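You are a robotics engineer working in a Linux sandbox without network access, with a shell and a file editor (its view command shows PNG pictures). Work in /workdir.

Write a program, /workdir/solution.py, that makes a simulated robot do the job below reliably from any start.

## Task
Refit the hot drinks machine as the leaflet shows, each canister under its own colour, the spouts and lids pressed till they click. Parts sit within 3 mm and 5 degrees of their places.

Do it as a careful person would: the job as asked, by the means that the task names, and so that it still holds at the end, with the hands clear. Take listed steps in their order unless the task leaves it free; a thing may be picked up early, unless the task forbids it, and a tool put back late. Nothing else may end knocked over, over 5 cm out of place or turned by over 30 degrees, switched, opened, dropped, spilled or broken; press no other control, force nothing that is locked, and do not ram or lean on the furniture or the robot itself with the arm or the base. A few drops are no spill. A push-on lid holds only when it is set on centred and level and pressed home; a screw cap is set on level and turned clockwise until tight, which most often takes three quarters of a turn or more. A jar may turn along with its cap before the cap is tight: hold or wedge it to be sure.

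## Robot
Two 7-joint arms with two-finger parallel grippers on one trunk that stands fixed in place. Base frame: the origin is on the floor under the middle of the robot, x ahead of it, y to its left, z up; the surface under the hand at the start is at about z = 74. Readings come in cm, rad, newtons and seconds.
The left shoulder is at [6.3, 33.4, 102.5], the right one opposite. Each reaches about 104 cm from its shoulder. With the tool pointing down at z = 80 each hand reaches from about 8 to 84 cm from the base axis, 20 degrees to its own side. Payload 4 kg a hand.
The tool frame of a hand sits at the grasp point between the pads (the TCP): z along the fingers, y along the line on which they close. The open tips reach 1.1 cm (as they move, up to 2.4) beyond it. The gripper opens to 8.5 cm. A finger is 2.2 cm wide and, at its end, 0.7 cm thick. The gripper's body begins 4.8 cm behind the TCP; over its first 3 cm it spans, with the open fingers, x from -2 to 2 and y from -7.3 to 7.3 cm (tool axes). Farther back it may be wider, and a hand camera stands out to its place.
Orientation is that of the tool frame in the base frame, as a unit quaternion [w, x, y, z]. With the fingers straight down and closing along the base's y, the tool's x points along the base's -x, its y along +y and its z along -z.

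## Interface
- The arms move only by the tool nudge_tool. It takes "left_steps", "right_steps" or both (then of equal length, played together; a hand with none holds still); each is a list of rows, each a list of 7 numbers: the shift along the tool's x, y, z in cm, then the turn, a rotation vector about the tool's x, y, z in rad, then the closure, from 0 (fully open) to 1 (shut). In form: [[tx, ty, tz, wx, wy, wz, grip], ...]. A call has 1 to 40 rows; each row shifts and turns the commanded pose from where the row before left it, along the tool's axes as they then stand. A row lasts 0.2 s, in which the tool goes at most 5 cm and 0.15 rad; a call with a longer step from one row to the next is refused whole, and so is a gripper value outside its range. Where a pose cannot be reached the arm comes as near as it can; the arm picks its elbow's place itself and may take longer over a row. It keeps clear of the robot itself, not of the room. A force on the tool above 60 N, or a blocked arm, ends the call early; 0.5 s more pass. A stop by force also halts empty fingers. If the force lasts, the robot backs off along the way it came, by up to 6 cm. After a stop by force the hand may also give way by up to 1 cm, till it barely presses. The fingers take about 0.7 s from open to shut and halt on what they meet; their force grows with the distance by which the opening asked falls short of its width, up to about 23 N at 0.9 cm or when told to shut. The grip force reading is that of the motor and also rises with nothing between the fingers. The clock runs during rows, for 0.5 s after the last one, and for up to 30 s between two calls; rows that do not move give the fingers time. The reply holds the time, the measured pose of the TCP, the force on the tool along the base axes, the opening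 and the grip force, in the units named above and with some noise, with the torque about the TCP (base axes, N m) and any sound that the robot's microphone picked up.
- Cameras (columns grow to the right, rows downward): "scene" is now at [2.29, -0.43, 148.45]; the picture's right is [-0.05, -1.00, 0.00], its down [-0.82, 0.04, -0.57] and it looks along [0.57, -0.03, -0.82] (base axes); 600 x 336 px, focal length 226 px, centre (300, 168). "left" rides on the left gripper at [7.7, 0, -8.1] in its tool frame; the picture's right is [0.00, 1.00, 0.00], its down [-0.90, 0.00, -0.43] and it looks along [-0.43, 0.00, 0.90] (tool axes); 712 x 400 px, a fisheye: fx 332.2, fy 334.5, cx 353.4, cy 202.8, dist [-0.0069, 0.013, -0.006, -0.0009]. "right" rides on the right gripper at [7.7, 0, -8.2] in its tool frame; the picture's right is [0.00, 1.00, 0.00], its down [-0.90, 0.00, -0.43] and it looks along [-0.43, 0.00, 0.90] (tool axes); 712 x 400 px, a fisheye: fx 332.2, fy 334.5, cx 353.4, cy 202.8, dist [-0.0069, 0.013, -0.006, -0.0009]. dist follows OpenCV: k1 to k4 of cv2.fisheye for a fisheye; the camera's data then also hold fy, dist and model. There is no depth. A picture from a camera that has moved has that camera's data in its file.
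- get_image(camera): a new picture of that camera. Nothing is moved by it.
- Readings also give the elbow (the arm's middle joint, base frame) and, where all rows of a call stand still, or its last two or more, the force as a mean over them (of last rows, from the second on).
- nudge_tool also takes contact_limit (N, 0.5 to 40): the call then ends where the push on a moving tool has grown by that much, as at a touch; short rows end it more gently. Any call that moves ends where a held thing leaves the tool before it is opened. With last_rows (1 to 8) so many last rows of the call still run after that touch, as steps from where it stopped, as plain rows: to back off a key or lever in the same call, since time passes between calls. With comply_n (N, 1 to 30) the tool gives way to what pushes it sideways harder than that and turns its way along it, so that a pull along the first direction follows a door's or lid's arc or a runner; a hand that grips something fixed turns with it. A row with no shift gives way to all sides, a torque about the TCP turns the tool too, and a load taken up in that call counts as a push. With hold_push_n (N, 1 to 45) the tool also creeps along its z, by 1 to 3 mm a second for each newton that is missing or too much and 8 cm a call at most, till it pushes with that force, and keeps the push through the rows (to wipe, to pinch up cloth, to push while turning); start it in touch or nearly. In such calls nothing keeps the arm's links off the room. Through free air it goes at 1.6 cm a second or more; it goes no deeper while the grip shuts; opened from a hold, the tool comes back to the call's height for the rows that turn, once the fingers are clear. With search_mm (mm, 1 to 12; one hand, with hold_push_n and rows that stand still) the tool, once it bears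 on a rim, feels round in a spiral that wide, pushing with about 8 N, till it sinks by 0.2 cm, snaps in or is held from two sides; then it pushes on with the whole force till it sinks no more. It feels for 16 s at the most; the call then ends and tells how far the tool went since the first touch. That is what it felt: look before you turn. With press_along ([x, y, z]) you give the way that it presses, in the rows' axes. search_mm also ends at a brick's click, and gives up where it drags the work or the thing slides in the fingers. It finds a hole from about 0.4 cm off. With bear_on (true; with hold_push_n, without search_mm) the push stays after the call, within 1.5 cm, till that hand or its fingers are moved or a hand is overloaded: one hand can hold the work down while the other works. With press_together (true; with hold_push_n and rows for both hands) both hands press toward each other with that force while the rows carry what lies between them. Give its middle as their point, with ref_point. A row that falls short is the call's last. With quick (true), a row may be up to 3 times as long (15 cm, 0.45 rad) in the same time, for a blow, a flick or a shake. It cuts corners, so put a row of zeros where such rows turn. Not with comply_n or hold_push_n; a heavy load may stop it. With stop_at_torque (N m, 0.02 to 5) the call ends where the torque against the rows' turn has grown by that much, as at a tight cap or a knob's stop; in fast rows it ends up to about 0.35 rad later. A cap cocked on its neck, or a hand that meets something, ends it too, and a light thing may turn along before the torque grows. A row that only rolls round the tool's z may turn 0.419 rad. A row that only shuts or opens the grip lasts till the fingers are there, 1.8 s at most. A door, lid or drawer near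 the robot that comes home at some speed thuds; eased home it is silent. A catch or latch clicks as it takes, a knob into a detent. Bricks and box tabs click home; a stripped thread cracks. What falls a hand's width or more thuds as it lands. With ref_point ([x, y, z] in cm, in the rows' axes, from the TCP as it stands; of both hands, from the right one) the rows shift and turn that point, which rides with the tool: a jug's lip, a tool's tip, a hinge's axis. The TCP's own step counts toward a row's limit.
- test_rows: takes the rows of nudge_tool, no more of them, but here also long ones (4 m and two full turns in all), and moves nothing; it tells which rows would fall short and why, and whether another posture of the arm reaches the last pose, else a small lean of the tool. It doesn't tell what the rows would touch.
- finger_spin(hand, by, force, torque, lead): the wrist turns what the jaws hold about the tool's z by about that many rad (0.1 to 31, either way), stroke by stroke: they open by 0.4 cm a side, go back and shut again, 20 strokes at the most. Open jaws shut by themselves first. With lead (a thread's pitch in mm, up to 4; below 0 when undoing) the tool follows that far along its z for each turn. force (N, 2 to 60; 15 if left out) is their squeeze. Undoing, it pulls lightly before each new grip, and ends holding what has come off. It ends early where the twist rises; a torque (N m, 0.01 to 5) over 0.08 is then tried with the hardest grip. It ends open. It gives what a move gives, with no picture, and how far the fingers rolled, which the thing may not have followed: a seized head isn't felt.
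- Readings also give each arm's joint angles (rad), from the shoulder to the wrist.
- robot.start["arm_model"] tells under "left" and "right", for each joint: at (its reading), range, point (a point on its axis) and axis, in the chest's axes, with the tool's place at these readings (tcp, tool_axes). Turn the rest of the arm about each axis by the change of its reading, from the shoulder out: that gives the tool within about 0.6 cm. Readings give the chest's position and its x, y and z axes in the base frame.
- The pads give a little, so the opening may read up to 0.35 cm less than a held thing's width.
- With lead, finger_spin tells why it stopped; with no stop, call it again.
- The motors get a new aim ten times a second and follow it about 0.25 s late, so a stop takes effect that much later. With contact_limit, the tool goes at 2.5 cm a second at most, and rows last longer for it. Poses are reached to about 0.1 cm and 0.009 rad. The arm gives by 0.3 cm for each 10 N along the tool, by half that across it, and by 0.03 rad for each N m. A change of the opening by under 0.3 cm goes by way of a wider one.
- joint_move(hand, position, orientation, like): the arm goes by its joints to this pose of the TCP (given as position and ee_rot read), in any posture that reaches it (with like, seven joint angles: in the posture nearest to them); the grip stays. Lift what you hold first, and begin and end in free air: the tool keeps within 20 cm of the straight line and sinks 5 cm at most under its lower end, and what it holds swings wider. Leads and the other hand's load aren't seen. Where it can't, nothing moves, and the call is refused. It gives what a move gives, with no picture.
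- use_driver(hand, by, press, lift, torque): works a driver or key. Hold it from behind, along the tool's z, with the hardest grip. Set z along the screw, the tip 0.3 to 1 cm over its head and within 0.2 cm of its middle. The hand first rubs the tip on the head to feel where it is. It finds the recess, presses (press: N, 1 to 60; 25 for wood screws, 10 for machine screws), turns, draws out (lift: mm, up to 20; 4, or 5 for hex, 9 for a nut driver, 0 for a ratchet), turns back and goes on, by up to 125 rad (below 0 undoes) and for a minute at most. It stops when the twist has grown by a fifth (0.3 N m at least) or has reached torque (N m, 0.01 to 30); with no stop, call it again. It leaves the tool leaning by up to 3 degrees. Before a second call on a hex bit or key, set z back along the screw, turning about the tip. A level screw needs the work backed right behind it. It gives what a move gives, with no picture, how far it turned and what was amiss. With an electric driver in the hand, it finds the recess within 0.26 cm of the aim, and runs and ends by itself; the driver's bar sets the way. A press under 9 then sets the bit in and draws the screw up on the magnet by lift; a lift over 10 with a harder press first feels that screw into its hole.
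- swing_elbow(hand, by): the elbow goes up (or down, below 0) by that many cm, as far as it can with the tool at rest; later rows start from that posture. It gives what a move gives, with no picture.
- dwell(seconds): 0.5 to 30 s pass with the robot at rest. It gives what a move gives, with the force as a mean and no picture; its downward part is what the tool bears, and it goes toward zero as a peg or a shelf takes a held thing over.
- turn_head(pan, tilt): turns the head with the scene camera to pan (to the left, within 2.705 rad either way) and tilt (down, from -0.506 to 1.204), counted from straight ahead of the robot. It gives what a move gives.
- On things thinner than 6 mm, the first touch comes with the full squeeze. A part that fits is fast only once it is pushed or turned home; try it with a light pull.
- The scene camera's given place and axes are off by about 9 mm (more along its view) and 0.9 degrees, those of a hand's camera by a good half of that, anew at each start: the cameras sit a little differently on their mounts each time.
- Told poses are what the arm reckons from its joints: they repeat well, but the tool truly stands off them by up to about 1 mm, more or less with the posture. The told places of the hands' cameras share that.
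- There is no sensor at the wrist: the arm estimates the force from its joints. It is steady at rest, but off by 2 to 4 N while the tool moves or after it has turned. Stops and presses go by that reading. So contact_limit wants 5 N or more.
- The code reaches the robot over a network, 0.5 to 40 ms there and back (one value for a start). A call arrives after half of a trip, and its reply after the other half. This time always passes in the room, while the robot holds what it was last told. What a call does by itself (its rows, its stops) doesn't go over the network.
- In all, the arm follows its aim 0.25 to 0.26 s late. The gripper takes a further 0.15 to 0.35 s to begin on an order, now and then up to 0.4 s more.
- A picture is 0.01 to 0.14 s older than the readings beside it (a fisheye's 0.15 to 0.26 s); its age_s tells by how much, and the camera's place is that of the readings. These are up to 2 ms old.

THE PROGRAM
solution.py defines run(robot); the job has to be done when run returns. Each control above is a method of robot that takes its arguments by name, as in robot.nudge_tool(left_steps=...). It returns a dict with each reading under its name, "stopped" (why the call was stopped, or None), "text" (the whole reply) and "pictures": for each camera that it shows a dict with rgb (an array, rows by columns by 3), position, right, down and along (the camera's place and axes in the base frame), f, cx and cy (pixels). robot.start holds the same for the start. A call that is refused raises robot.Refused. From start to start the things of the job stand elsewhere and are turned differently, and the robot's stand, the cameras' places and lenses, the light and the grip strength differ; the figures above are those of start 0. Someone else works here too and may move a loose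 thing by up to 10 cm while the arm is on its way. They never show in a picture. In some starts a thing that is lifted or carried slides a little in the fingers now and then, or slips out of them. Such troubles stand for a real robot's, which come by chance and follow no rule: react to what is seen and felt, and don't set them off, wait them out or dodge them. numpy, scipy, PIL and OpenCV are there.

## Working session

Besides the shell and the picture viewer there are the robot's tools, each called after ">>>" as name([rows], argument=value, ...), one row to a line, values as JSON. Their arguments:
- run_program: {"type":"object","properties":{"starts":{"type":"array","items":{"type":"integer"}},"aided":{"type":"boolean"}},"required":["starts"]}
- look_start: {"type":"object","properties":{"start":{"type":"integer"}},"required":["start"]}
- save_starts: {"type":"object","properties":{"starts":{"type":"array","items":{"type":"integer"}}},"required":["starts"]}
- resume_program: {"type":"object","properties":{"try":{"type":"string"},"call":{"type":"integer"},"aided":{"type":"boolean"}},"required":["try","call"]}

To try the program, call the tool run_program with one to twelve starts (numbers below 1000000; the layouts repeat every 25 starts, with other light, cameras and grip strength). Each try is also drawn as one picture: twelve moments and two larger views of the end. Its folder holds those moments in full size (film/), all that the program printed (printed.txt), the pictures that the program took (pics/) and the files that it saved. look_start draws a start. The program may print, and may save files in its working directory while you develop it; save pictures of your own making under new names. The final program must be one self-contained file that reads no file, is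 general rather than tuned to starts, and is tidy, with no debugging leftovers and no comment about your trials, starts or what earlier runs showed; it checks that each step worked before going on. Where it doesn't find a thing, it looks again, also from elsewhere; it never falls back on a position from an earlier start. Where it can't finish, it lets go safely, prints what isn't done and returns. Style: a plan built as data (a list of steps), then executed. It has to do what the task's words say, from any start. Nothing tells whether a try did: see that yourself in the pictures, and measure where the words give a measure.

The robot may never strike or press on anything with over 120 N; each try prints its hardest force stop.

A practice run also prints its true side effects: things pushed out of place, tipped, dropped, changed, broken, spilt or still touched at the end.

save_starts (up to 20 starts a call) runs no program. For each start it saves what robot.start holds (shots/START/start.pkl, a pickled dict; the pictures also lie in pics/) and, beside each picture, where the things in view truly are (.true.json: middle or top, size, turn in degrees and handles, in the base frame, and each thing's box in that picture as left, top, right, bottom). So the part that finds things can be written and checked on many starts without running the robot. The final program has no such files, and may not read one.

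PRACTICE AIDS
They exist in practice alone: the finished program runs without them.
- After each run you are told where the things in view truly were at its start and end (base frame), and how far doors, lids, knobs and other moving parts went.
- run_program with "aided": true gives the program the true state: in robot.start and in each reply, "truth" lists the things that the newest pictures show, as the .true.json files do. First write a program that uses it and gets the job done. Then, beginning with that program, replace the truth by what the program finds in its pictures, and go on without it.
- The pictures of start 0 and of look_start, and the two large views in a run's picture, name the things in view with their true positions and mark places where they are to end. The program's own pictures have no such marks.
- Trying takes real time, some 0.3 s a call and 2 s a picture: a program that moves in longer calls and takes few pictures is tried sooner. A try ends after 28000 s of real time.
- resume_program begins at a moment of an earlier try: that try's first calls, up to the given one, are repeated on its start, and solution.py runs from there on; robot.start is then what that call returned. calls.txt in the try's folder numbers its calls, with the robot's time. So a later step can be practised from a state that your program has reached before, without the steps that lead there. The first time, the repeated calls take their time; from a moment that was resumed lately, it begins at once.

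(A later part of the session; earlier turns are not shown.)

```bash
cd /workdir; cat src/h_job.py src/i_plan.py
```

```text
# ---------------------------------------------------------------- doing the job

# Where each hand looks first: eye and target in the machine's frame, and heading; mirrored for the right hand.
SURVEY = [((-16, 24, 40), (-2, 22, 0), 0), ((-19, 3, 29), (0, 0, 11), 0), ((-14, -15, 24), (0, 0, 14), 55),
          ((2, 5, 48), (5, 17, 0), 90), ((22, 25, 44), (10, 22, 0), 180)]
# Where they look for what is still missing.
SECOND_LOOK = [((28, 27, 36), (31, 12, 0), -90), ((8, 22, 30), (12, 16, 0), -90), ((-20, 0, 26), (-8, 0, 0), 0),
               ((-8, 34, 34), (-2, 36, 0), 0), ((12, 34, 34), (22, 34, 0), 0)]
DOWN = np.array([0, 0, -1.0])


class Job:
    """Carries out the plan's steps, checking each."""

    def __init__(self, robot, plan):
        self.robot = robot
        self.hands = [Hand(robot, name) for name in HANDS]
        self.world = World(self.hands, [HOLDER] + [step.kind for step in plan])
        self.planner = Planner(self.world)

    # ------------------------------------------------------------ getting about

    def travel(self, hand, goal):
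        """Takes the hand to the goal along a free way; False if there is none."""
        planner, balls = self.planner, hand.balls()
        posture = planner.better_posture(hand, balls, planner.obstacles())
        if posture is not None:
            note("posture", hand.joints, posture)  # dev
            hand.take_posture(posture)
        routes = planner.routes(hand, hand.pose, hand.joints, goal, balls, planner.obstacles(), now=True)
        for poses, _ in itertools.islice(routes, 4):
            if hand.can_follow(poses):
                stopped = hand.follow(poses, 3)
                note("travel", hand.name, len(poses), np.round(apart(hand.pose, goal), 2), stopped)  # dev
                if stopped:
                    raise Trouble(stopped)
                return True
            note("cannot follow")  # dev
        return False

    def reach(self, stance, goal):
        if not self.travel(stance.hand, goal) or apart(stance.hand.pose, goal)[0] > 1.5:
            self.planner.failures.append((stance.hand.name, stance.tool))
            raise Trouble(f"no free way for the {stance.hand.name} hand")

    def park(self, hand):
        spot = hand.parking
        if np.linalg.norm(hand.pose[:3, 3] - spot[:3, 3]) > 5:
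            roll = np.clip(hand.arm.roll(hand.pose, hand.joints), -150, 150)
            for share in (1, 0.6, 0):
                if self.travel(hand, spot @ pointing(hand.arm.bearing(spot) + share * roll - 180)):
                    return
            raise Trouble(f"no free way for the {hand.name} hand")

    def back_off(self, hand):
        hand.follow([hand.pose @ shift(0, 0, -depth) for depth in (0.5, 1.1, 2, 3.5, 5.3, HOVER)])

    # ------------------------------------------------------------ looking

    def look(self, hand, eye, target, heading):
        self.park(self.world.other(hand))
        for pose in itertools.islice(self.planner.viewpoints(hand, eye, target, heading), 3):
            if self.travel(hand, pose):
                return hand.view()
        return None

    def tour(self, stations):
        """The views from the stations, first with one hand and then, mirrored, with the other."""
        for hand in self.hands:
            mirror, machine = np.array([1, hand.arm.side, 1]), self.world.machine
            for eye, target, heading in stations:
                view = self.look(hand, *apply(machine, mirror * [eye, target]), yaw_of(machine) + heading * hand.arm.side)
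                if view:
                    yield view

    def find_machine(self):
        views = [hand.view(self.robot.start) for hand in self.hands]
        for hand, (heading, lean) in itertools.product(self.hands, ((0, 20), (-30, 10), (30, 10), (0, 35))):
            if any(self.world.find_machine(view) for view in views):
                return views
            hand.follow(sweep(hand.pose, shift(*hand.pose[:3, 3]) @ pointing(heading, lean)))
            views = [hand.view()]
        raise Trouble("the machine is nowhere to be seen")

    def survey(self):
        world, views = self.world, []
        for view in itertools.chain(self.find_machine(), self.tour(SURVEY)):
            views.append(view)
            world.calibrate(view)
        world.correct(views)
        note("machine", world.machine[:3, 3], yaw_of(world.machine), [hand.mount for hand in self.hands])  # dev
        self.search(world.parts, views)
        world.mark_out()

    def search(self, parts, views=()):
        """Finds the parts that are missing anywhere on the table, looking from more places if need be."""
        world, views = self.world, list(views)
        more = self.tour(SECOND_LOOK if views else [SURVEY[0], SURVEY[3], SURVEY[4], *SECOND_LOOK])
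        while True:
            world.find_parts(parts, views, apply(world.machine, (8, -3, 0)), (36, 52))
            if all(part.pose is not None or not part.kind.grips for part in parts):
                return
            new = list(itertools.islice(more, 2))
            if not new:
                return
            views += new

    def observe(self, hand, target):
        """Takes a picture, finds the target's exact place in it and follows up parts that have been moved."""
        world, view = self.world, hand.view()
        for part in sorted(world.loose, key=lambda part: part is not target):
            before = part.pose
            pose, share, count = world.settle(part.kind, before, [view], part)
            if part is target:  # dev
                note("observe", part.kind.name, round(share, 2), count, np.round(untwist(inverse(before) @ pose), 2), truth(part.kind, pose))  # dev
            if share > 0.55 and (part is target or apart(before, pose)[0] > 1):
                part.pose = pose
            elif share < 0.4 and count > 40 or part is target:
                part.pose = None
                world.find_parts([part], [view], before[:3, 3], (18, 18))
                note("moved?", part.kind.name, round(share, 2), count, np.round(before[:3, 3], 1), part.pose is not None)  # dev
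                if part.pose is None and part is not target:
                    part.pose = before

    def register(self, hand):
        """A picture whose place is corrected by the machine's edges in it."""
        world, view = self.world, hand.view()
        seen, share, count = refine(MACHINE, world.machine, [view], (0.1, 0.1, 0.1, 0.004, 0.004, 0.004),
                                    ((5, 3, 2, 1.5),), world.bodies()[1:] + hand.carrying(), view.pose)
        fix = world.machine @ inverse(seen) if share > 0.5 and count > 40 else np.eye(4)
        note("register", round(share, 2), count, np.round(untwist(inverse(shift(*hand.pose[:3, 3])) @ fix @ shift(*hand.pose[:3, 3])), 3))  # dev
        view.pose, view.tool = fix @ view.pose, fix @ view.tool
        return view

    def check_load(self, hand, view):
        """Finds how the part sits in the fingers now; True if it has slid."""
        kind, grasp = hand.load.kind, hand.grasp
        expected = view.tool @ inverse(grasp.tool)
        frame = shift(*apply(expected, grasp.point))
        frame[:3, :3] = view.tool[:3, :3]
        firm, loose = (refine(kind.solids, expected, [view], spreads, widths, self.world.bodies(), frame)
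                       for spreads, widths in (((0.04, 0.06, 0.04, 0.01, 0.015, 0.015), ((5, 3, 2, 1.5),)),
                                               ((0.5, 0.1, 0.5, 0.04, 0.15, 0.06), ((22, 16, 11), (8, 5, 3), (2, 1.5)))))
        slid = loose[1] > firm[1] + 0.08
        pose, share, count = loose if slid else firm
        note("load", kind.name, count, "firm %.2f" % firm[1], np.round(untwist(inverse(frame) @ firm[0] @ inverse(expected) @ frame), 2), "loose %.2f" % loose[1], np.round(untwist(inverse(frame) @ loose[0] @ inverse(expected) @ frame), 2), truth(kind, pose))  # dev
        if share < 0.4:
            raise Trouble(f"the {kind.name} isn't in the fingers as it should be")
        hand.grasp = Grasp(inverse(pose) @ view.tool, grasp.point, grasp.width)
        return slid and np.any(np.array(apart(expected, pose)) > (0.4, 4))

    # ------------------------------------------------------------ handling

    def pick_up(self, part, stance):
        world, hand, grasp = self.world, stance.hand, stance.grasp
        hold = inverse(part.pose) @ stance.tool
        self.park(world.other(hand))
        hand.set_jaws(stance.opening)
        self.reach(stance, stance.tool @ shift(0, 0, -HOVER))
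        self.observe(hand, part)
        if part.pose is None or np.any(np.array(apart(part.pose @ hold, stance.tool)) > (1.0, 8)):
            raise Trouble(f"the {part.kind.name} has been moved")
        tool = part.pose @ hold
        if not self.planner.is_free(part, tool, stance.opening):
            raise Trouble(f"no room for the fingers at the {part.kind.name}")
        if hand.glide(tool, [apply(tool, (0, 0, -3.5))]):
            self.planner.failures.append((hand.name, tool))
            raise Trouble(f"the fingers met something at the {part.kind.name}")
        pose, share, count = world.settle(part.kind, part.pose, [hand.view()], part)
        note("close", round(share, 2), count, np.round(untwist(inverse(part.pose) @ pose), 2), truth(part.kind, pose))  # dev
        if share < 0.35 or apart(pose, part.pose)[0] > 0.6:
            raise Trouble(f"the {part.kind.name} has been moved")
        hand.set_jaws(0)
        note("grip", hand.name, part.kind.name, hand.opening, hand.force)  # dev
        if abs(hand.opening - grasp.width) > 0.45:
            raise Trouble(f"the fingers missed the {part.kind.name}")
        view, pose = hand.view(), tool @ inverse(grasp.tool)
        frame = shift(*apply(pose, grasp.point)) @ turn("z", heading_of(tool))
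        pose, share, count = refine(part.kind.solids, pose, [view], (0.1, 0.2, 0, 0, 0, 0.04 * (len(part.kind.yaws(pose)) > 1)),
                                    ((10, 6), (4, 3, 2, 1.5)), world.bodies(part), frame)
        note("held", round(share, 2), count, np.round(untwist(inverse(frame) @ pose @ grasp.tool @ inverse(tool) @ frame), 2), truth(part.kind, pose))  # dev
        hand.load, hand.grasp, part.pose = part, Grasp(inverse(pose) @ hand.pose, grasp.point, grasp.width), None
        way = stance.way[::-1] @ inverse(stance.tool) @ hand.pose
        stopped = hand.glide(way[-1], way[:-1, :3, 3], limit=12)
        if stopped:
            raise Trouble(stopped)

    def aim(self, hand, step, goal):
        """Looks at the held part and its seat; returns the tool's pose at which it sits there."""
        world, view = self.world, self.register(hand)
        if self.check_load(hand, view):
            raise Slid
        base = next((part for part in world.parts if step and part.step and part.kind is step.onto
                     and abs(part.step.seat[1] - step.seat[1]) < 1), None)
        if base:
            held = [(hand.load.kind.solids, view.tool @ inverse(hand.grasp.tool))]
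            pose, share, count = refine(base.kind.solids, base.pose, [view], (0.05, 0.1, 0, 0, 0, 0.01 * bool(base.kind.folds)),
                                        ((5, 3, 2, 1.5),), world.bodies(base) + held)
            note("base", base.kind.name, round(share, 2), count, np.round(pose[:3, 3] - base.pose[:3, 3], 2), truth(base.kind, pose))  # dev
            base.pose = pose if share > 0.5 else base.pose
            goal = base.pose @ inverse(base.step.home(world)) @ goal
        return hand.pose @ inverse(view.tool) @ goal @ hand.grasp.tool

    def tuck_in(self, hand, tool, step):
        """Dips one corner of a flat part into its frame, feels for the wall beside it and levels the part there.

        Returns the tool's pose at the goal as it was felt."""
        corner = shift(*apply(step.goal(self.world), step.corner)) @ turn("z", yaw_of(self.world.machine))
        side, hold = corner[:3, 1], inverse(corner) @ tool
        hand.glide(corner @ shift(0, -0.35, 0.3) @ turn("x", -3) @ hold, stride=0.3)
        start = hand.pose
        hand.glide(shift(*side) @ start, stride=0.1, limit=6)
        wall = (hand.pose[:3, 3] - start[:3, 3]) @ side - 0.35
        hand.glide(corner @ shift(0, wall - 0.03, 0.3) @ hold, stride=0.2)
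        note("tuck", round(wall, 2), hand.force)  # dev
        return corner @ shift(0, wall - 0.03, 0) @ hold

    def set_in(self, hand, stance, step):
        """From just over the seat, lowers the part and presses it home; True if it got there."""
        raised = shift(*stance.way[-1, :3, 3] - stance.tool[:3, 3])
        tool = self.aim(hand, step, stance.part)
        for _ in range(3):
            if hand.glide(raised @ tool):
                return False
            last, tool = tool, self.aim(hand, step, stance.part)
            note("aim", np.round(tool[:3, 3] - stance.tool[:3, 3], 2), np.round(apart(last, tool), 2))  # dev
            if apart(last, tool)[0] < 0.2:
                break
        hand.clicked = False
        if step.corner:
            tool = self.tuck_in(hand, tool, step)
        hand.glide(shift(0, 0, -0.6) @ tool, [(*tool[:2, 3], hand.pose[2, 3] - 0.1)], 0.2, 6)
        note("touch", np.round(hand.pose[:3, 3] - tool[:3, 3], 2), hand.force, hand.clicked)  # dev
        if hand.pose[2, 3] - tool[2, 3] > 0.25 and not (hand.clicked or step.corner):
            hand.feel(10, DOWN, search_mm=3)
            note("felt", np.round(hand.pose[:3, 3] - tool[:3, 3], 2), hand.force, hand.clicked)  # dev
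        if step.clicks:
            hand.glide(shift(0, 0, -1.0) @ hand.pose, (), 0.1, 14)
            note("press", np.round(hand.pose[:3, 3] - tool[:3, 3], 2), hand.force, hand.clicked)  # dev
        if hand.clicked if step.clicks else hand.pose[2, 3] - tool[2, 3] < 0.25:
            return True
        hand.glide(raised @ tool, limit=15)
        return False

    def let_go(self, hand, opening, pose):
        """Opens the fingers, leaving the part at about that pose, and draws the hand back."""
        part = hand.load
        hand.set_jaws(opening)
        part.pose, hand.load = pose, None
        self.back_off(hand)

    def deliver(self, move, step):
        """Takes the held part to its place; True if that is the step's seat and it went in."""
        hand, part, stance = move.pick.hand, move.part, move.place
        for _ in range(5):
            try:
                self.reach(stance, stance.way[0] @ inverse(stance.grasp.tool) @ hand.grasp.tool)
                if not move.final:
                    if self.check_load(hand, hand.view()):
                        raise Slid
                    break
                for pose in stance.way[1:-1]:
                    hand.glide(pose @ inverse(stance.grasp.tool) @ hand.grasp.tool)
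                if self.set_in(hand, stance, step):
                    self.let_go(hand, stance.opening, step.goal(self.world))
                    return True
            except Slid:
                note("slid")  # dev
            hand.glide(stance.way[0] @ inverse(stance.grasp.tool) @ hand.grasp.tool, stance.way[:0:-1, :3, 3], limit=12)
            stance = self.planner.restance(hand, stance.part, step.way if move.final else LIFT)
            if stance is None:
                raise Trouble(f"the {part.kind.name} can't be set down as it is held")
        else:
            raise Trouble(f"the {part.kind.name} doesn't go in")
        self.put_down(hand, stance)
        return False

    def put_down(self, hand, stance):
        tool = stance.part @ hand.grasp.tool
        hand.glide(shift(0, 0, 1) @ tool)
        hand.glide(shift(0, 0, -0.7) @ tool, (), 0.2, 5)
        part = hand.load
        self.let_go(hand, stance.opening, part.kind.rested(stance.part, self.world.table))
        self.observe(hand, part)

    def push_home(self, part, step):
        world = self.world
        stance = self.planner.pusher(part, step)
        if stance is None:
            raise Trouble(f"no way to push the {part.kind.name} home")
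        hand = stance.hand
        self.park(world.other(hand))
        hand.set_jaws(0)
        self.reach(stance, stance.way[0])
        hand.glide(stance.way[-1], stance.way[1:-1, :3, 3])
        forward = world.machine[:3, 0]
        hand.glide(shift(*0.8 * forward) @ stance.tool, (), 0.3, 8)
        note("pushed", np.round(hand.pose[:3, 3] - stance.tool[:3, 3], 2), hand.force)  # dev
        part.pose = step.home(world)
        hand.glide(shift(*-1.5 * forward) @ hand.pose)
        hand.set_jaws(WIDEST)
        self.back_off(hand)
        return hand

    def inspect(self, hand, part, step):
        """Looks at a part that should be in its seat, and notes whether it is."""
        world, view = self.world, self.register(hand)
        kind, others = part.kind, world.bodies(part)
        level = refine(kind.solids, part.pose, [view], (0.3, 0.3, 0, 0, 0, 0.04 * bool(kind.folds)), ((12, 8, 5), (3, 2, 1.5)), others)
        free = refine(kind.solids, level[0], [view], (0.4, 0.4, 0.4, 0.1, 0.1, 0.04 * bool(kind.folds)), ((12, 8, 5), (3, 2, 1.5)), others)
        part.pose, share, count = free if free[1] > level[1] + 0.15 else level
        distance, angle = kind.misfit(part.pose, step.home(world))
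        note("inspect", kind.name, count, "level %.2f" % level[1], np.round(untwist(inverse(step.home(world)) @ level[0]), 2), "free %.2f" % free[1], np.round(untwist(inverse(step.home(world)) @ free[0]), 2), truth(kind, part.pose))  # dev
        if share < 0.4:
            part.pose = None
        elif distance < 0.33 and angle < 4.5:
            part.step = step

    def still_holds(self, hand):
        hand.follow([], 2)
        try:
            return hand.opening > hand.grasp.width - 0.6 and self.check_load(hand, hand.view()) is not None
        except Trouble:
            return hand.opening > 0.6

    def unload(self, hand):
        """Puts what the hand holds on a free spot of the table; looks for it if it has fallen."""
        part = hand.load
        for spot in itertools.islice(self.planner.spots(part, hand.pose[:3, 3]), 40):
            if not self.still_holds(hand):
                break
            stance = self.planner.restance(hand, spot, LIFT)
            try:
                if stance and self.travel(hand, stance.way[0]):
                    self.put_down(hand, stance)
                    return
            except Trouble as trouble:
                print(f"{part.kind.name}: {trouble}")
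        else:
            hand.glide(shift(0, 0, self.world.table - hand.pose[2, 3]) @ hand.pose, limit=6)
        self.let_go(hand, hand.opening + 1.5, None)
        self.observe(hand, None)
        self.world.find_parts([part], [hand.view()], hand.pose[:3, 3], (25, 25))

    def recover(self):
        """After a trouble: sets down what a hand still holds, and draws the fingers back."""
        for hand in self.hands:
            if hand.load:
                self.unload(hand)
            if self.planner.is_hemmed_in(hand):
                hand.set_jaws(min(WIDEST, hand.opening + 1.2))
                self.back_off(hand)

    def fit(self, step):
        world = self.world
        calls = []  # dev
        for _ in range(10):
            parts = [part for part in world.parts if part.kind is step.kind and part.step is None]
            try:
                if all(part.pose is None for part in parts):
                    self.search(parts)
                parts = [part for part in parts if part.pose is not None]
                if not parts:
                    return False
                part = parts[0]
                if step.slides and step.is_under_way(world, part.pose):
                    self.inspect(self.push_home(part, step), part, step)
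                else:
                    snapshot(self)  # dev
                    move = self.planner.plan(parts, step)
                    part = move.part
                    note("move", part.kind.name, move.pick.hand.name, move.final, "%.1f" % move.cost, *["%d/%d" % (heading_of(s.tool), np.degrees(np.arctan2(-s.tool[2, 0], -s.tool[2, 2]))) for s in (move.pick, move.place)], move.pick.grasp.width, move.pick.opening, move.place.opening)  # dev
                    self.pick_up(part, move.pick)
                    if self.deliver(move, step):
                        self.inspect(self.push_home(part, step) if step.slides else move.pick.hand, part, step)
            except Trouble as trouble:
                print(f"{step.kind.name}: {trouble}")
                note("TROUBLE", trouble)  # dev
                snapshot(self)  # dev
                self.recover()
            if any(part.step is step for part in world.parts):
                return True
            if (calls := calls + [len(RECORDER.log)])[-3:] == calls[-1:] * 3: return False  # dev
        return False
# ---------------------------------------------------------------- the plan

@dataclass(frozen=True)
class Step:
    """One part to its seat, as the leaflet shows. Places are in the machine's frame."""

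    kind: Kind
    seat: tuple
    way: tuple  # the offsets by which it comes in; the last is just over the seat
    onto: Kind = None  # the part that takes it
    clicks: bool = False
    slides: float = 0.0  # how far in front of its seat it is set down, to be pushed home
    tip: tuple = (0, 0)  # how much it is raised and tipped forward there
    push: tuple = None  # where on it (x, z) the fingertips push
    corner: tuple = None  # the corner with which it goes in first

    def home(self, world):
        return world.machine @ shift(*self.seat)

    def goal(self, world):
        """Where the hand brings it."""
        return self.home(world) @ shift(-self.slides, 0, self.tip[0]) @ turn("y", self.tip[1])

    def is_under_way(self, world, pose):
        """Whether a part at that pose stands in line with the seat, so that a push takes it home."""
        x = apply(inverse(self.home(world)), pose[:3, 3])[0]
        distance, angle = self.kind.misfit(pose, self.home(world) @ shift(x))
        return -self.slides - 1.5 < x < -0.25 and distance < 0.9 and angle < 12


def from_above(height):
    return (0, 0, height + 4), (0, 0, height)


LANES = (LANE, -LANE)
PLAN = [Step(TRAY, (-2.1, 0, 1.2), ((-1.5, 0, 6), (-0.3, 0, 1.7)), slides=3.5, tip=(0.17, -8), push=(-4.95, 1.5)),
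        Step(GRILLE, (-2.1, 0, 3.1), ((-4, 0, 4), (-1.5, 0, 1.5), (-0.3, 0, 1.1)), slides=2.9, tip=(0.57, 9),
             push=(-1.4, 1.95), corner=(3.6, 7.6, 0)),
        *(Step(SPOUT, (0, y, 9.6), from_above(3.8), clicks=True) for y in LANES),
        *(Step(FUNNEL, (0, y, 13.4), from_above(2.0), onto=SPOUT) for y in LANES),
        *(Step(TRAP, (0, y, 17.2), from_above(1.8), onto=FUNNEL) for y in LANES),
        Step(TEA, (10.15, LANE, 19.6), from_above(2.0)),
        Step(COFFEE, (10.15, -LANE, 19.6), from_above(2.0)),
        *(Step(CHUTE, (0, y, 18.3), from_above(2.8), onto=TRAP) for y in LANES),
        Step(LID, (10.15, LANE, 29.5), from_above(1.8), onto=TEA, clicks=True),
        Step(LID, (10.15, -LANE, 29.5), from_above(1.8), onto=COFFEE, clicks=True)]


def run(robot):
    job = Job(robot, PLAN)
    job.survey()
    for step in PLAN:
        if not job.fit(step):
            print("not done:", step.kind.name)
            break
    for hand in job.hands:
        job.park(hand)
```

```bash
cd /workdir; cat src/b_shapes.py src/d_arm.py
```

```text
# ---------------------------------------------------------------- the machine and its parts

LANE = 4.4


def machine_shape():
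    """Origin on the table between the two holes of the shelf, x into the machine, y to the left."""
    wide = (-9.98, 9.98)
    solids = [box((-6.82, 4.35), wide, (0, 1.08), "case", 1), box((4.35, 17.0), wide, (0, 19.4), "case", 1),
              box((-3.24, 4.35), wide, (11.19, 12.4), "case", 1), box((17.0, 24.1), wide, (0, 38.95), "case", 1),
              box((1.9, 4.35), (-8.68, 8.68), (1.24, 2.28), "black")]
    for side, colour in ((1, "green"), (-1, "red")):
        lane = side * LANE
        rail = ((-6.6, 9.88), (-6.6, 8.55), (-5.31, 8.13), (1.9, 8.13), (1.9, 9.88))
        guide = ((2.93, 19.6), (2.93, 20.26), (3.17, 20.63), (3.49, 20.63), (3.49, 19.6))
        stop = ((15.32, 19.6), (15.32, 20.26), (15.54, 20.63), (15.7, 20.63), (15.7, 19.6))
        solids += [Solid([(x, side * y, z) for x, y in rail for z in (1.24, 2.36)], "black"),
                   box((-3.29, -3.14), (side * 1.43, side * 7.37), (11.38, 12.22), colour),
                   lathe([(1.46, 12.3), (1.46, 12.44)], "steel", (0, lane)),
                   box((4.6, 5.0), (lane - 2.38, lane + 2.38), (19.6, 19.97), "black"),
                   Solid([(x, lane + y, z) for x, z in stop for y in (-2.38, 2.38)], "black")]
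        solids += [Solid([(x, lane + way * y, z) for y, z in guide for x in (5.73, 14.67)], "black")
                   for way in (-1, 1)]
    return solids


MACHINE = machine_shape()


@dataclass(frozen=True)
class Grip:
    """Two opposite faces by which a part can be held."""

    width: float
    heights: tuple
    half_length: float = 0.05
    x: float = 0.0
    heading: float = 0.0
    dislike: float = 0.0


@dataclass(eq=False)
class Kind:
    """A sort of part. Its frame has the origin under its foot, and the machine's axes once it is fitted."""

    name: str
    solids: list
    paints: tuple  # those by which it is found
    folds: int  # how many turns about z leave it the same; 0 for a round part
    grips: tuple = ()
    rests: tuple = (np.eye(4),)  # the ways in which it may lie on the table

    def balls(self):
        return skin(self.solids, 0.9)

    def hull(self):
        return Solid(np.concatenate([solid.corners for solid in self.solids]), spacing=99)

    def encloses(self, pose, other):
        """Whether the middle of another part, at that pose in this one's frame, lies within this one."""
        return self.hull.gap(apply(pose, [other.hull.middle]))[0] < 0.3

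    def symmetries(self):
        return np.array([turn("z", angle) for angle in np.arange(0, 360, 360 / (self.folds or 24))])

    def yaws(self, pose):
        """The turns on the table that make a difference."""
        folds = self.folds if abs(pose[2, 2]) > 0.95 else 1
        return np.arange(0, 360 / folds, 10) if folds else [0]

    def rested(self, pose, table):
        """The way of lying on the table that is nearest to the pose."""
        rest = max(self.rests, key=lambda rest: rest[2, :3] @ pose[2, :3])
        level = pose @ inverse(rest)
        return shift(*level[:2, 3], table) @ turn("z", yaw_of(level)) @ rest

    def misfit(self, pose, seat):
        """How far (cm, degrees) a pose is from a seat."""
        distance, angle = min((apart(pose, seat @ symmetry) for symmetry in self.symmetries), key=lambda gap: gap[1])
        return distance, angle if self.folds else np.degrees(np.arccos(min(1, pose[:3, 2] @ seat[:3, 2])))


def tray_shape():
    deep, wide, high = (-3.94, 3.94), (-7.86, 7.86), (0.1, 2.56)
    solids = [box(deep, wide, (0.1, 0.4), "black")]
    for side in (-1, 1):
        solids += [box(deep, (side * 6.9, side * 7.86), (0.1, 1.9), "black"),
                   box(deep, (side * 7.6, side * 7.86), high, "black"),
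                   box((side * 3.68, side * 3.94), wide, high, "black")]
    return solids


def canister_kind(name, colour, level):
    ring = np.arange(16) * np.pi / 8
    outlet = [(x, 0.91 * np.cos(a), 1.53 + 0.91 * np.sin(a)) for x in (-4.94, -7.62) for a in ring]
    solids = [box((-4.94, 4.94), (-2.73, 2.73), (0.08, 2.42), colour), Solid(outlet, colour, 0.2),
              box((-4.74, 4.74), (-2.54, 2.54), (level - 0.1, level), "powder")]
    for side in (-1, 1):
        solids += [box((side * 4.75, side * 4.9), (-2.72, 2.72), (2.42, 10.5), "steel"),
                   box((-4.9, 4.9), (side * 2.55, side * 2.72), (2.42, 10.5), "steel")]
    grips = [Grip(5.6, (7, 10.45), 2, x, dislike=abs(x) / 3) for x in (0, -2.5, 2.5)]
    grips += [Grip(0.2, (7.6, 10.45), 2, x, 90, 2.5) for x in (-4.87, 4.87)]
    return Kind(name, solids, (colour, "powder"), 1, grips)


TRAY = Kind("drip tray", tray_shape(), ("black",), 2, [Grip(0.3, (0.3, 2.55), 2, -3.85, 90)])
GRILLE = Kind("grille", [box((-3.54, 3.54), (-7.57, 7.57), (0, 0.39), "steel"),
                         box((-1.33, 1.33), (-0.47, 0.47), (0.39, 1.92), "black", 0.3)], ("steel", "black"), 2,
              [Grip(1.0, (0.4, 1.95), 1.3)])
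SPOUT = Kind("spout", [lathe([(1.56, 2.82), (1.56, 4.48)], "black"),
                       lathe([(0.43, 0), (0.71, 0.83), (0.71, 2.82)], "black", sides=12)], ("black",), 0,
             [Grip(3.2, (2.85, 4.5)), Grip(1.45, (0.85, 2.7), dislike=1)],
             (np.eye(4), shift(-3.2, 0, 1.6) @ turn("y", 90), shift(0, 0, 4.6) @ turn("y", 180)))
FUNNEL = Kind("funnel", [lathe([(2.0, 0), (2.0, 1.23)], "steel"), lathe([(2.53, 4.3), (2.53, 4.39)], "shade"),
                         lathe([(2.06, 1.23), (2.8, 2.64), (2.81, 4.37)], "steel")], ("shade",), 0,
              [Grip(5.65, (2.8, 4.4))])
TRAP = Kind("steam trap", [lathe([(2.82, 0.67), (2.82, 1.79)], "blue"), lathe([(2.5, 0.1), (2.5, 0.67)], "blue"),
                           lathe([(1.45, 1.75), (1.45, 1.81)])], ("blue",), 0, [Grip(5.7, (0.65, 1.8))])
TEA = canister_kind("tea canister", "green", 7.5)
COFFEE = canister_kind("coffee canister", "red", 5.88)
CHUTE = Kind("chute", [lathe([(1.32, 0.04), (1.65, 0.86), (1.65, 4.11), (1.42, 4.33)], "yellow"),
                       box((0, 3.98), (-1.35, 1.35), (3.94, 4.14), "yellow"),
                       *(box((0, 3.98), (side * 1.15, side * 1.35), (1.83, 4.14), "yellow") for side in (-1, 1))],
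             ("yellow",), 1, [Grip(3.4, (1, 4.1)), Grip(5.65, (1.9, 4.1), 1, 1.15, 90, 1.5)])
LID = Kind("lid", [box((-5.04, 5.04), (-2.86, 2.86), (0.52, 1.0), "black"),
                   box((-4.6, 4.6), (-2.4, 2.4), (0, 0.52), "black"),
                   box((-2.16, 2.16), (-0.65, 0.65), (1.0, 2.42), "black")], ("black",), 2,
           [Grip(1.4, (1.0, 2.45), 2), Grip(4.4, (1.0, 2.45), 0.5, 0, 90, 1.5)])
HOLDER = Kind("spout holder", [box((-2.31, 2.31), (-6.75, 6.75), (0, 0.26), "teal"),
                               *(lathe([(1.33, 0.26), (1.33, 3.28)], "teal", (0, y)) for y in (-4.5, 4.5))],
              ("teal",), 2)

# ---------------------------------------------------------------- the hand, in the tool frame

CAMERA = np.array([7.7, 0.0, -8.1])
WIDEST = 8.5
HAND_BODY = [box((-2, 2), (-4.2, 4.2), (-8.5, -4.7)), lathe([(3.2, -8), (3.8, -10), (3.8, -14)], sides=12),
             box((-5.5, -3.2), (-2, 2), (-12, -8)), box((6.4, 9.9), (-1.7, 1.7), (-11.8, -7.9)),
             box((3, 8), (-1.2, 1.2), (-14, -10.5)), box((-4, 8.5), (-4.7, 4.7), (-21, -14))]
HAND_BULK = np.array([(0, 0, -2, 5), (0, 0, -8, 7.5), (6, 0, -12, 5), (2, 0, -17, 7), (0, 0, -24, 5.5)], float)


def fingertip(opening):
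    """How far the fingertips reach beyond the TCP."""
    return np.sqrt(5.75 ** 2 - (opening / 2 - 0.57) ** 2) - 3.3


@functools.lru_cache(maxsize=None)
def gripper(opening):
    """Pads, finger roots and linkages, with the jaws that wide."""
    half, tip = opening / 2, fingertip(opening)
    crank = np.arcsin(3.7 / 5.75) - np.arcsin((half - 0.57) / 5.75) - 0.12
    out, back = 3.06 + 3.17 * np.cos(crank), -8.35 + 3.17 * np.sin(crank)
    pieces = ((1.1, [(half, tip), (half + 0.75, tip), (half + 1.5, tip - 2.4), (half + 1.5, tip - 3.8),
                     (half, tip - 3.8)]),
              (1.45, [(half + 0.2, tip - 3.7), (half + 1.6, tip - 3.4), (half + 3.2, tip - 4.7),
                      (half + 3.0, tip - 5.7), (half + 0.2, tip - 5.0)]),
              (2.0, [(half + 0.1, tip - 4.1), (half + 1.3, tip - 3.9), (half + 3.2, tip - 5.0),
                     (out + 1.0, back + 0.6), (out + 0.8, back - 0.9), (3.0, -9.4), (0.6, -7.6)]))
    return [Solid([(x, side * y, z) for x in (-width, width) for y, z in outline], spacing=2)
            for width, outline in pieces for side in (-1, 1)]


@functools.lru_cache(maxsize=None)
def hand_balls(opening):
    """The whole hand up to the wrist as balls; the bulky pieces get a margin."""
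    pieces = gripper(opening)
    wrist = [(0, 0, z, 5.5) for z in (-22, -25, -28, -31)]
    return np.r_[skin(pieces[:2], 0.8), skin(pieces[2:], 1.3, 0.1), skin(HAND_BODY[:3], 1.3, 0.15),
                 skin(HAND_BODY[3:], 2.0, 0.5), wrist]


def room_shape(leaflet=22.5):
    """The table, the wall, the neighbouring jobs and the leaflet that leans back from its foot (machine's frame)."""
    side = ((leaflet, 0), (leaflet + 14.5, 29), (60, 29), (60, 0))
    return [box((-150, 150), (-150, 150), (-10, 0), spacing=99), box((40, 60), (-150, 150), (0, 150), spacing=99),
            box((-40, 60), (50, 150), (0, 24), spacing=99), box((-40, 60), (-150, -55), (0, 6), spacing=99),
            Solid([(x, y, z) for x, z in side for y in (-150, -10)], spacing=99)]


UNSEEN = [box((-40, 60), (-150, 150), (0, 12), spacing=99)]
# ---------------------------------------------------------------- the arms' joints

class Arm:
    """Kinematics of one arm, for many postures at once."""

    def __init__(self, start, hand):
        model = start["arm_model"][hand]
        chest = shift(*start["chest position"])
        chest[:3, :3] = np.array(start["chest axes"]).T
        self.zero = np.array(model["at"])
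        self.low, self.high = np.array(model["range"]).T
        self.points = apply(chest, model["point"])
        self.axes = unit(np.array(model["axis"])) @ chest[:3, :3].T
        self.screws = np.zeros((7, 1, 4, 4))
        self.screws[:, 0, :3, :3] = np.cross(np.eye(3), self.axes[:, None])
        self.screws[:, 0, :3, 3] = np.cross(self.points, self.axes)
        self.tool = shift(*model["tcp"])
        self.tool[:3, :3] = Rotation.from_matrix(np.array(model["tool_axes"]).T).as_matrix()
        self.tool = chest @ self.tool
        self.side = 1 if hand == "left" else -1

    def forward(self, joints):
        """Tool poses, and a point on each joint's axis with that axis."""
        angles = (np.atleast_2d(joints) - self.zero).T[..., None, None]
        steps = np.eye(4) + np.sin(angles) * self.screws + (1 - np.cos(angles)) * (self.screws @ self.screws)
        poses = np.stack(list(itertools.accumulate(steps, np.matmul)), 1)
        points, axes = np.moveaxis(poses[..., :3, :3] @ np.dstack([self.points, self.axes]), 3, 0)
        return poses[:, -1] @ self.tool, points + poses[..., :3, 3], axes

    def solve(self, poses, seeds, rounds, margin, ease=np.ones(7)):
        """The postures next to the seeds that give the poses, and which of them do."""
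        poses = np.reshape(poses, (-1, 4, 4))
        low, high = self.low + margin, self.high - margin
        joints = np.clip(np.broadcast_to(seeds, (len(poses), 7)), low, high)
        for _ in range(rounds):
            tools, points, axes = self.forward(joints)
            error = np.c_[(poses[:, :3, 3] - tools[:, :3, 3]) / 30,
                          Rotation.from_matrix(poses[:, :3, :3] @ tools[:, :3, :3].transpose(0, 2, 1)).as_rotvec()]
            size = np.linalg.norm(error, axis=1)
            if size.max() < 1e-3:
                break
            slopes = np.concatenate([np.cross(axes, tools[:, None, :3, 3] - points) / 30, axes], 2) * ease[:, None]
            for _ in range(2):
                step = ease * (slopes @ np.linalg.solve(slopes.transpose(0, 2, 1) @ slopes + 2e-3 * np.eye(6),
                                                        error[..., None]))[..., 0]
                slopes = slopes * ~(((joints >= high) & (step > 0)) | ((joints <= low) & (step < 0)))[..., None]
            joints = np.clip(joints + step / np.maximum(1, abs(step).max(1, keepdims=True) / 0.4), low, high)
        return joints, size < 3e-3

    def track(self, poses, joints):
        """The postures that the arm passes through along the poses; None if it can't follow them."""
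        postures = []
        for pose in poses:
            (joints,), (reached,) = self.solve(pose, joints, 8, 0.02)
            if not reached or joints[3] < 0.25:
                return None
            postures.append(joints)
        return np.array(postures)

    def wrist(self, poses):
        """The way from the shoulder to the wrist."""
        return poses[..., :3, 3] - 31 * poses[..., :3, 2] - self.points[1]

    def within_reach(self, poses):
        return abs(np.linalg.norm(self.wrist(poses), axis=-1) - 48.7) < 24.2

    def bearing(self, poses):
        wrists = self.wrist(poses)
        return np.degrees(np.arctan2(wrists[..., 1], wrists[..., 0]))

    def roll(self, poses, joints=None):
        """How far the tool is wound from the middle of its range; given a posture, on that one's side."""
        roll = wrap(heading_of(poses) - self.bearing(poses) + 180)
        if joints is not None:
            now = -self.side * np.degrees(joints[6] + joints[4] * np.cos(joints[5]))
            roll = now + wrap(roll - now)
        return roll

    def guess(self, poses, joints=None):
        """Postures with the elbow up for the poses, and which of them reach."""
        poses = np.reshape(poses, (-1, 4, 4))
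        seeds = np.tile([0, 0.4, 0, 1.5, 0, 1.2, 0], (len(poses), 1))
        seeds[:, [0, 6]] = -self.side * np.radians(np.c_[self.bearing(poses), self.roll(poses, joints)])
        postures, reached = self.solve(poses, seeds, 30, 0.07, np.array([1, 1, 0.35, 1, 1, 1, 1]))
        return postures, reached & (postures[:, 3] > 0.3)

    def links(self, joints):
        """Balls along the arm from its foot to the wrist, for each posture."""
        points = self.forward(joints)[1]
        ends = [points[:, 1] - (0, 0, 28), points[:, 1], points[:, 3], points[:, 5]]
        spots = np.stack([a + (b - a) * share for a, b in zip(ends, ends[1:]) for share in np.arange(1, 8) / 7], 1)
        return np.dstack([spots, np.full(spots.shape[:2], 6.0)])


class Trouble(Exception):
    """Something didn't go as planned."""


class Slid(Exception):
    """The held part has moved in the fingers."""


class Hand:
    """One arm with its gripper and camera: its last readings, and the calls that move it."""

    def __init__(self, robot, name):
        self.robot, self.name, self.arm = robot, name, Arm(robot.start, name)
        self.closure, self.mount, self.clicked = 0.0, np.zeros(6), False
        self.load, self.grasp = None, None
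        self.parking = shift(28, 66 * self.arm.side, 110)
        self.parked = self.arm.guess(self.parking @ pointing(self.arm.bearing(self.parking) - 90))[0][0]
        self.read(robot.start)

    def read(self, reply):
        self.pose = shift(*reply[self.name + "_position"])
        self.pose[:3, :3] = Rotation.from_quat(np.roll(reply[self.name + "_ee_rot"], -1)).as_matrix()
        self.joints = np.array(reply[self.name + "_joint angles"])
        self.opening = reply[self.name + "_grip_width"]
        self.force = np.array(reply[self.name + "_force"])
        self.clicked |= any(word in str(reply.get("heard")) for word in ("snap", "click"))
        return reply.get("stopped")

    def rows(self, poses):
        return [[*untwist(inverse(a) @ b).tolist(), self.closure] for a, b in zip([self.pose, *poses], poses)]

    def follow(self, poses, rest=2, **guards):
        """Goes through the poses and comes to rest; returns why it stopped early, if it did."""
        rows = self.rows(list(poses)) + [[0.0] * 6 + [self.closure]] * rest
        for first in range(0, len(rows), 40):
            stopped = self.read(self.robot.nudge_tool(**{self.name + "_steps": rows[first:first + 40]}, **guards))
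            if stopped:
                return stopped
        return None

    def glide(self, goal, corners=(), stride=0.5, limit=7):
        """Goes slowly to a near pose, and stops at a touch; returns why it stopped, if it did."""
        return self.follow(sweep(self.pose, goal, corners, stride=stride), contact_limit=limit)

    def feel(self, force, way, **search):
        """Presses that way (in the base's axes) with the force."""
        return self.follow([], 5, hold_push_n=force, press_along=(way @ self.pose[:3, :3]).tolist(), **search)

    def balls(self):
        """The hand and its load, in the tool frame."""
        balls = hand_balls(round(self.opening, 1))
        return np.r_[balls, carried(self.load.kind.balls, inverse(self.grasp.tool))[0]] if self.load else balls

    def carrying(self):
        return [(self.load.kind.solids, self.pose @ inverse(self.grasp.tool))] if self.load else []

    def can_follow(self, poses):
        sparse = list(poses)[::-1][::1 + len(poses) // 40][::-1]
        return "fall short" not in self.robot.test_rows(**{self.name + "_steps": self.rows(sparse)})["text"]

    def set_jaws(self, opening):
        closure = float(np.clip(1 - opening / WIDEST, 0, 1))
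        if closure != self.closure:
            self.closure = closure
            self.follow([], 1)

    def take_posture(self, joints):
        pose = self.arm.forward(joints)[0][0]
        self.read(self.robot.joint_move(hand=self.name, position=pose[:3, 3].tolist(), like=list(joints),
                                        orientation=np.roll(Rotation.from_matrix(pose[:3, :3]).as_quat(), 1).tolist()))

    def view(self, reply=None):
        picture = (reply or self.robot.get_image(camera=self.name))["pictures"][self.name]
        view = View(picture, self.name, self.pose, self.opening)
        view.pose = view.told @ twist(self.mount)
        return view


def sweep(start, goal, corners=(), spin=None, stride=4.0):
    """Poses from start to goal by way of the corners, turning about the vertical by spin degrees."""
    spin = wrap(heading_of(goal) - heading_of(start)) if spin is None else spin
    rest = untwist(inverse(turn("z", spin) @ start) @ goal)[3:]
    points = np.array([start[:3, 3], *corners, goal[:3, 3]])
    lengths = np.linalg.norm(np.diff(points, axis=0), axis=1)
    shares = np.linalg.norm(np.diff(points[:, :2], axis=0), axis=1)
    shares[len(shares) // 2] += 1e-3
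    shares /= shares.sum()
    angle = np.radians(abs(spin)) + np.linalg.norm(rest)
    counts = np.ceil(np.maximum(lengths / stride, shares * angle / min(0.13, stride / 20))).astype(int)
    marks = np.concatenate([leg + np.arange(1, count + 1) / count for leg, count in enumerate(np.maximum(counts, 1))])
    done = np.interp(marks, range(len(points)), np.r_[0, shares.cumsum()])[:, None]
    poses = np.tile(np.eye(4), (len(marks), 1, 1))
    poses[:, :3, :3] = (Rotation.from_rotvec(done * (0, 0, np.radians(spin))).as_matrix() @ start[:3, :3]
                        @ Rotation.from_rotvec(done * rest).as_matrix())
    poses[:, :3, 3] = np.array([np.interp(marks, range(len(points)), column) for column in points.T]).T
    return poses
```

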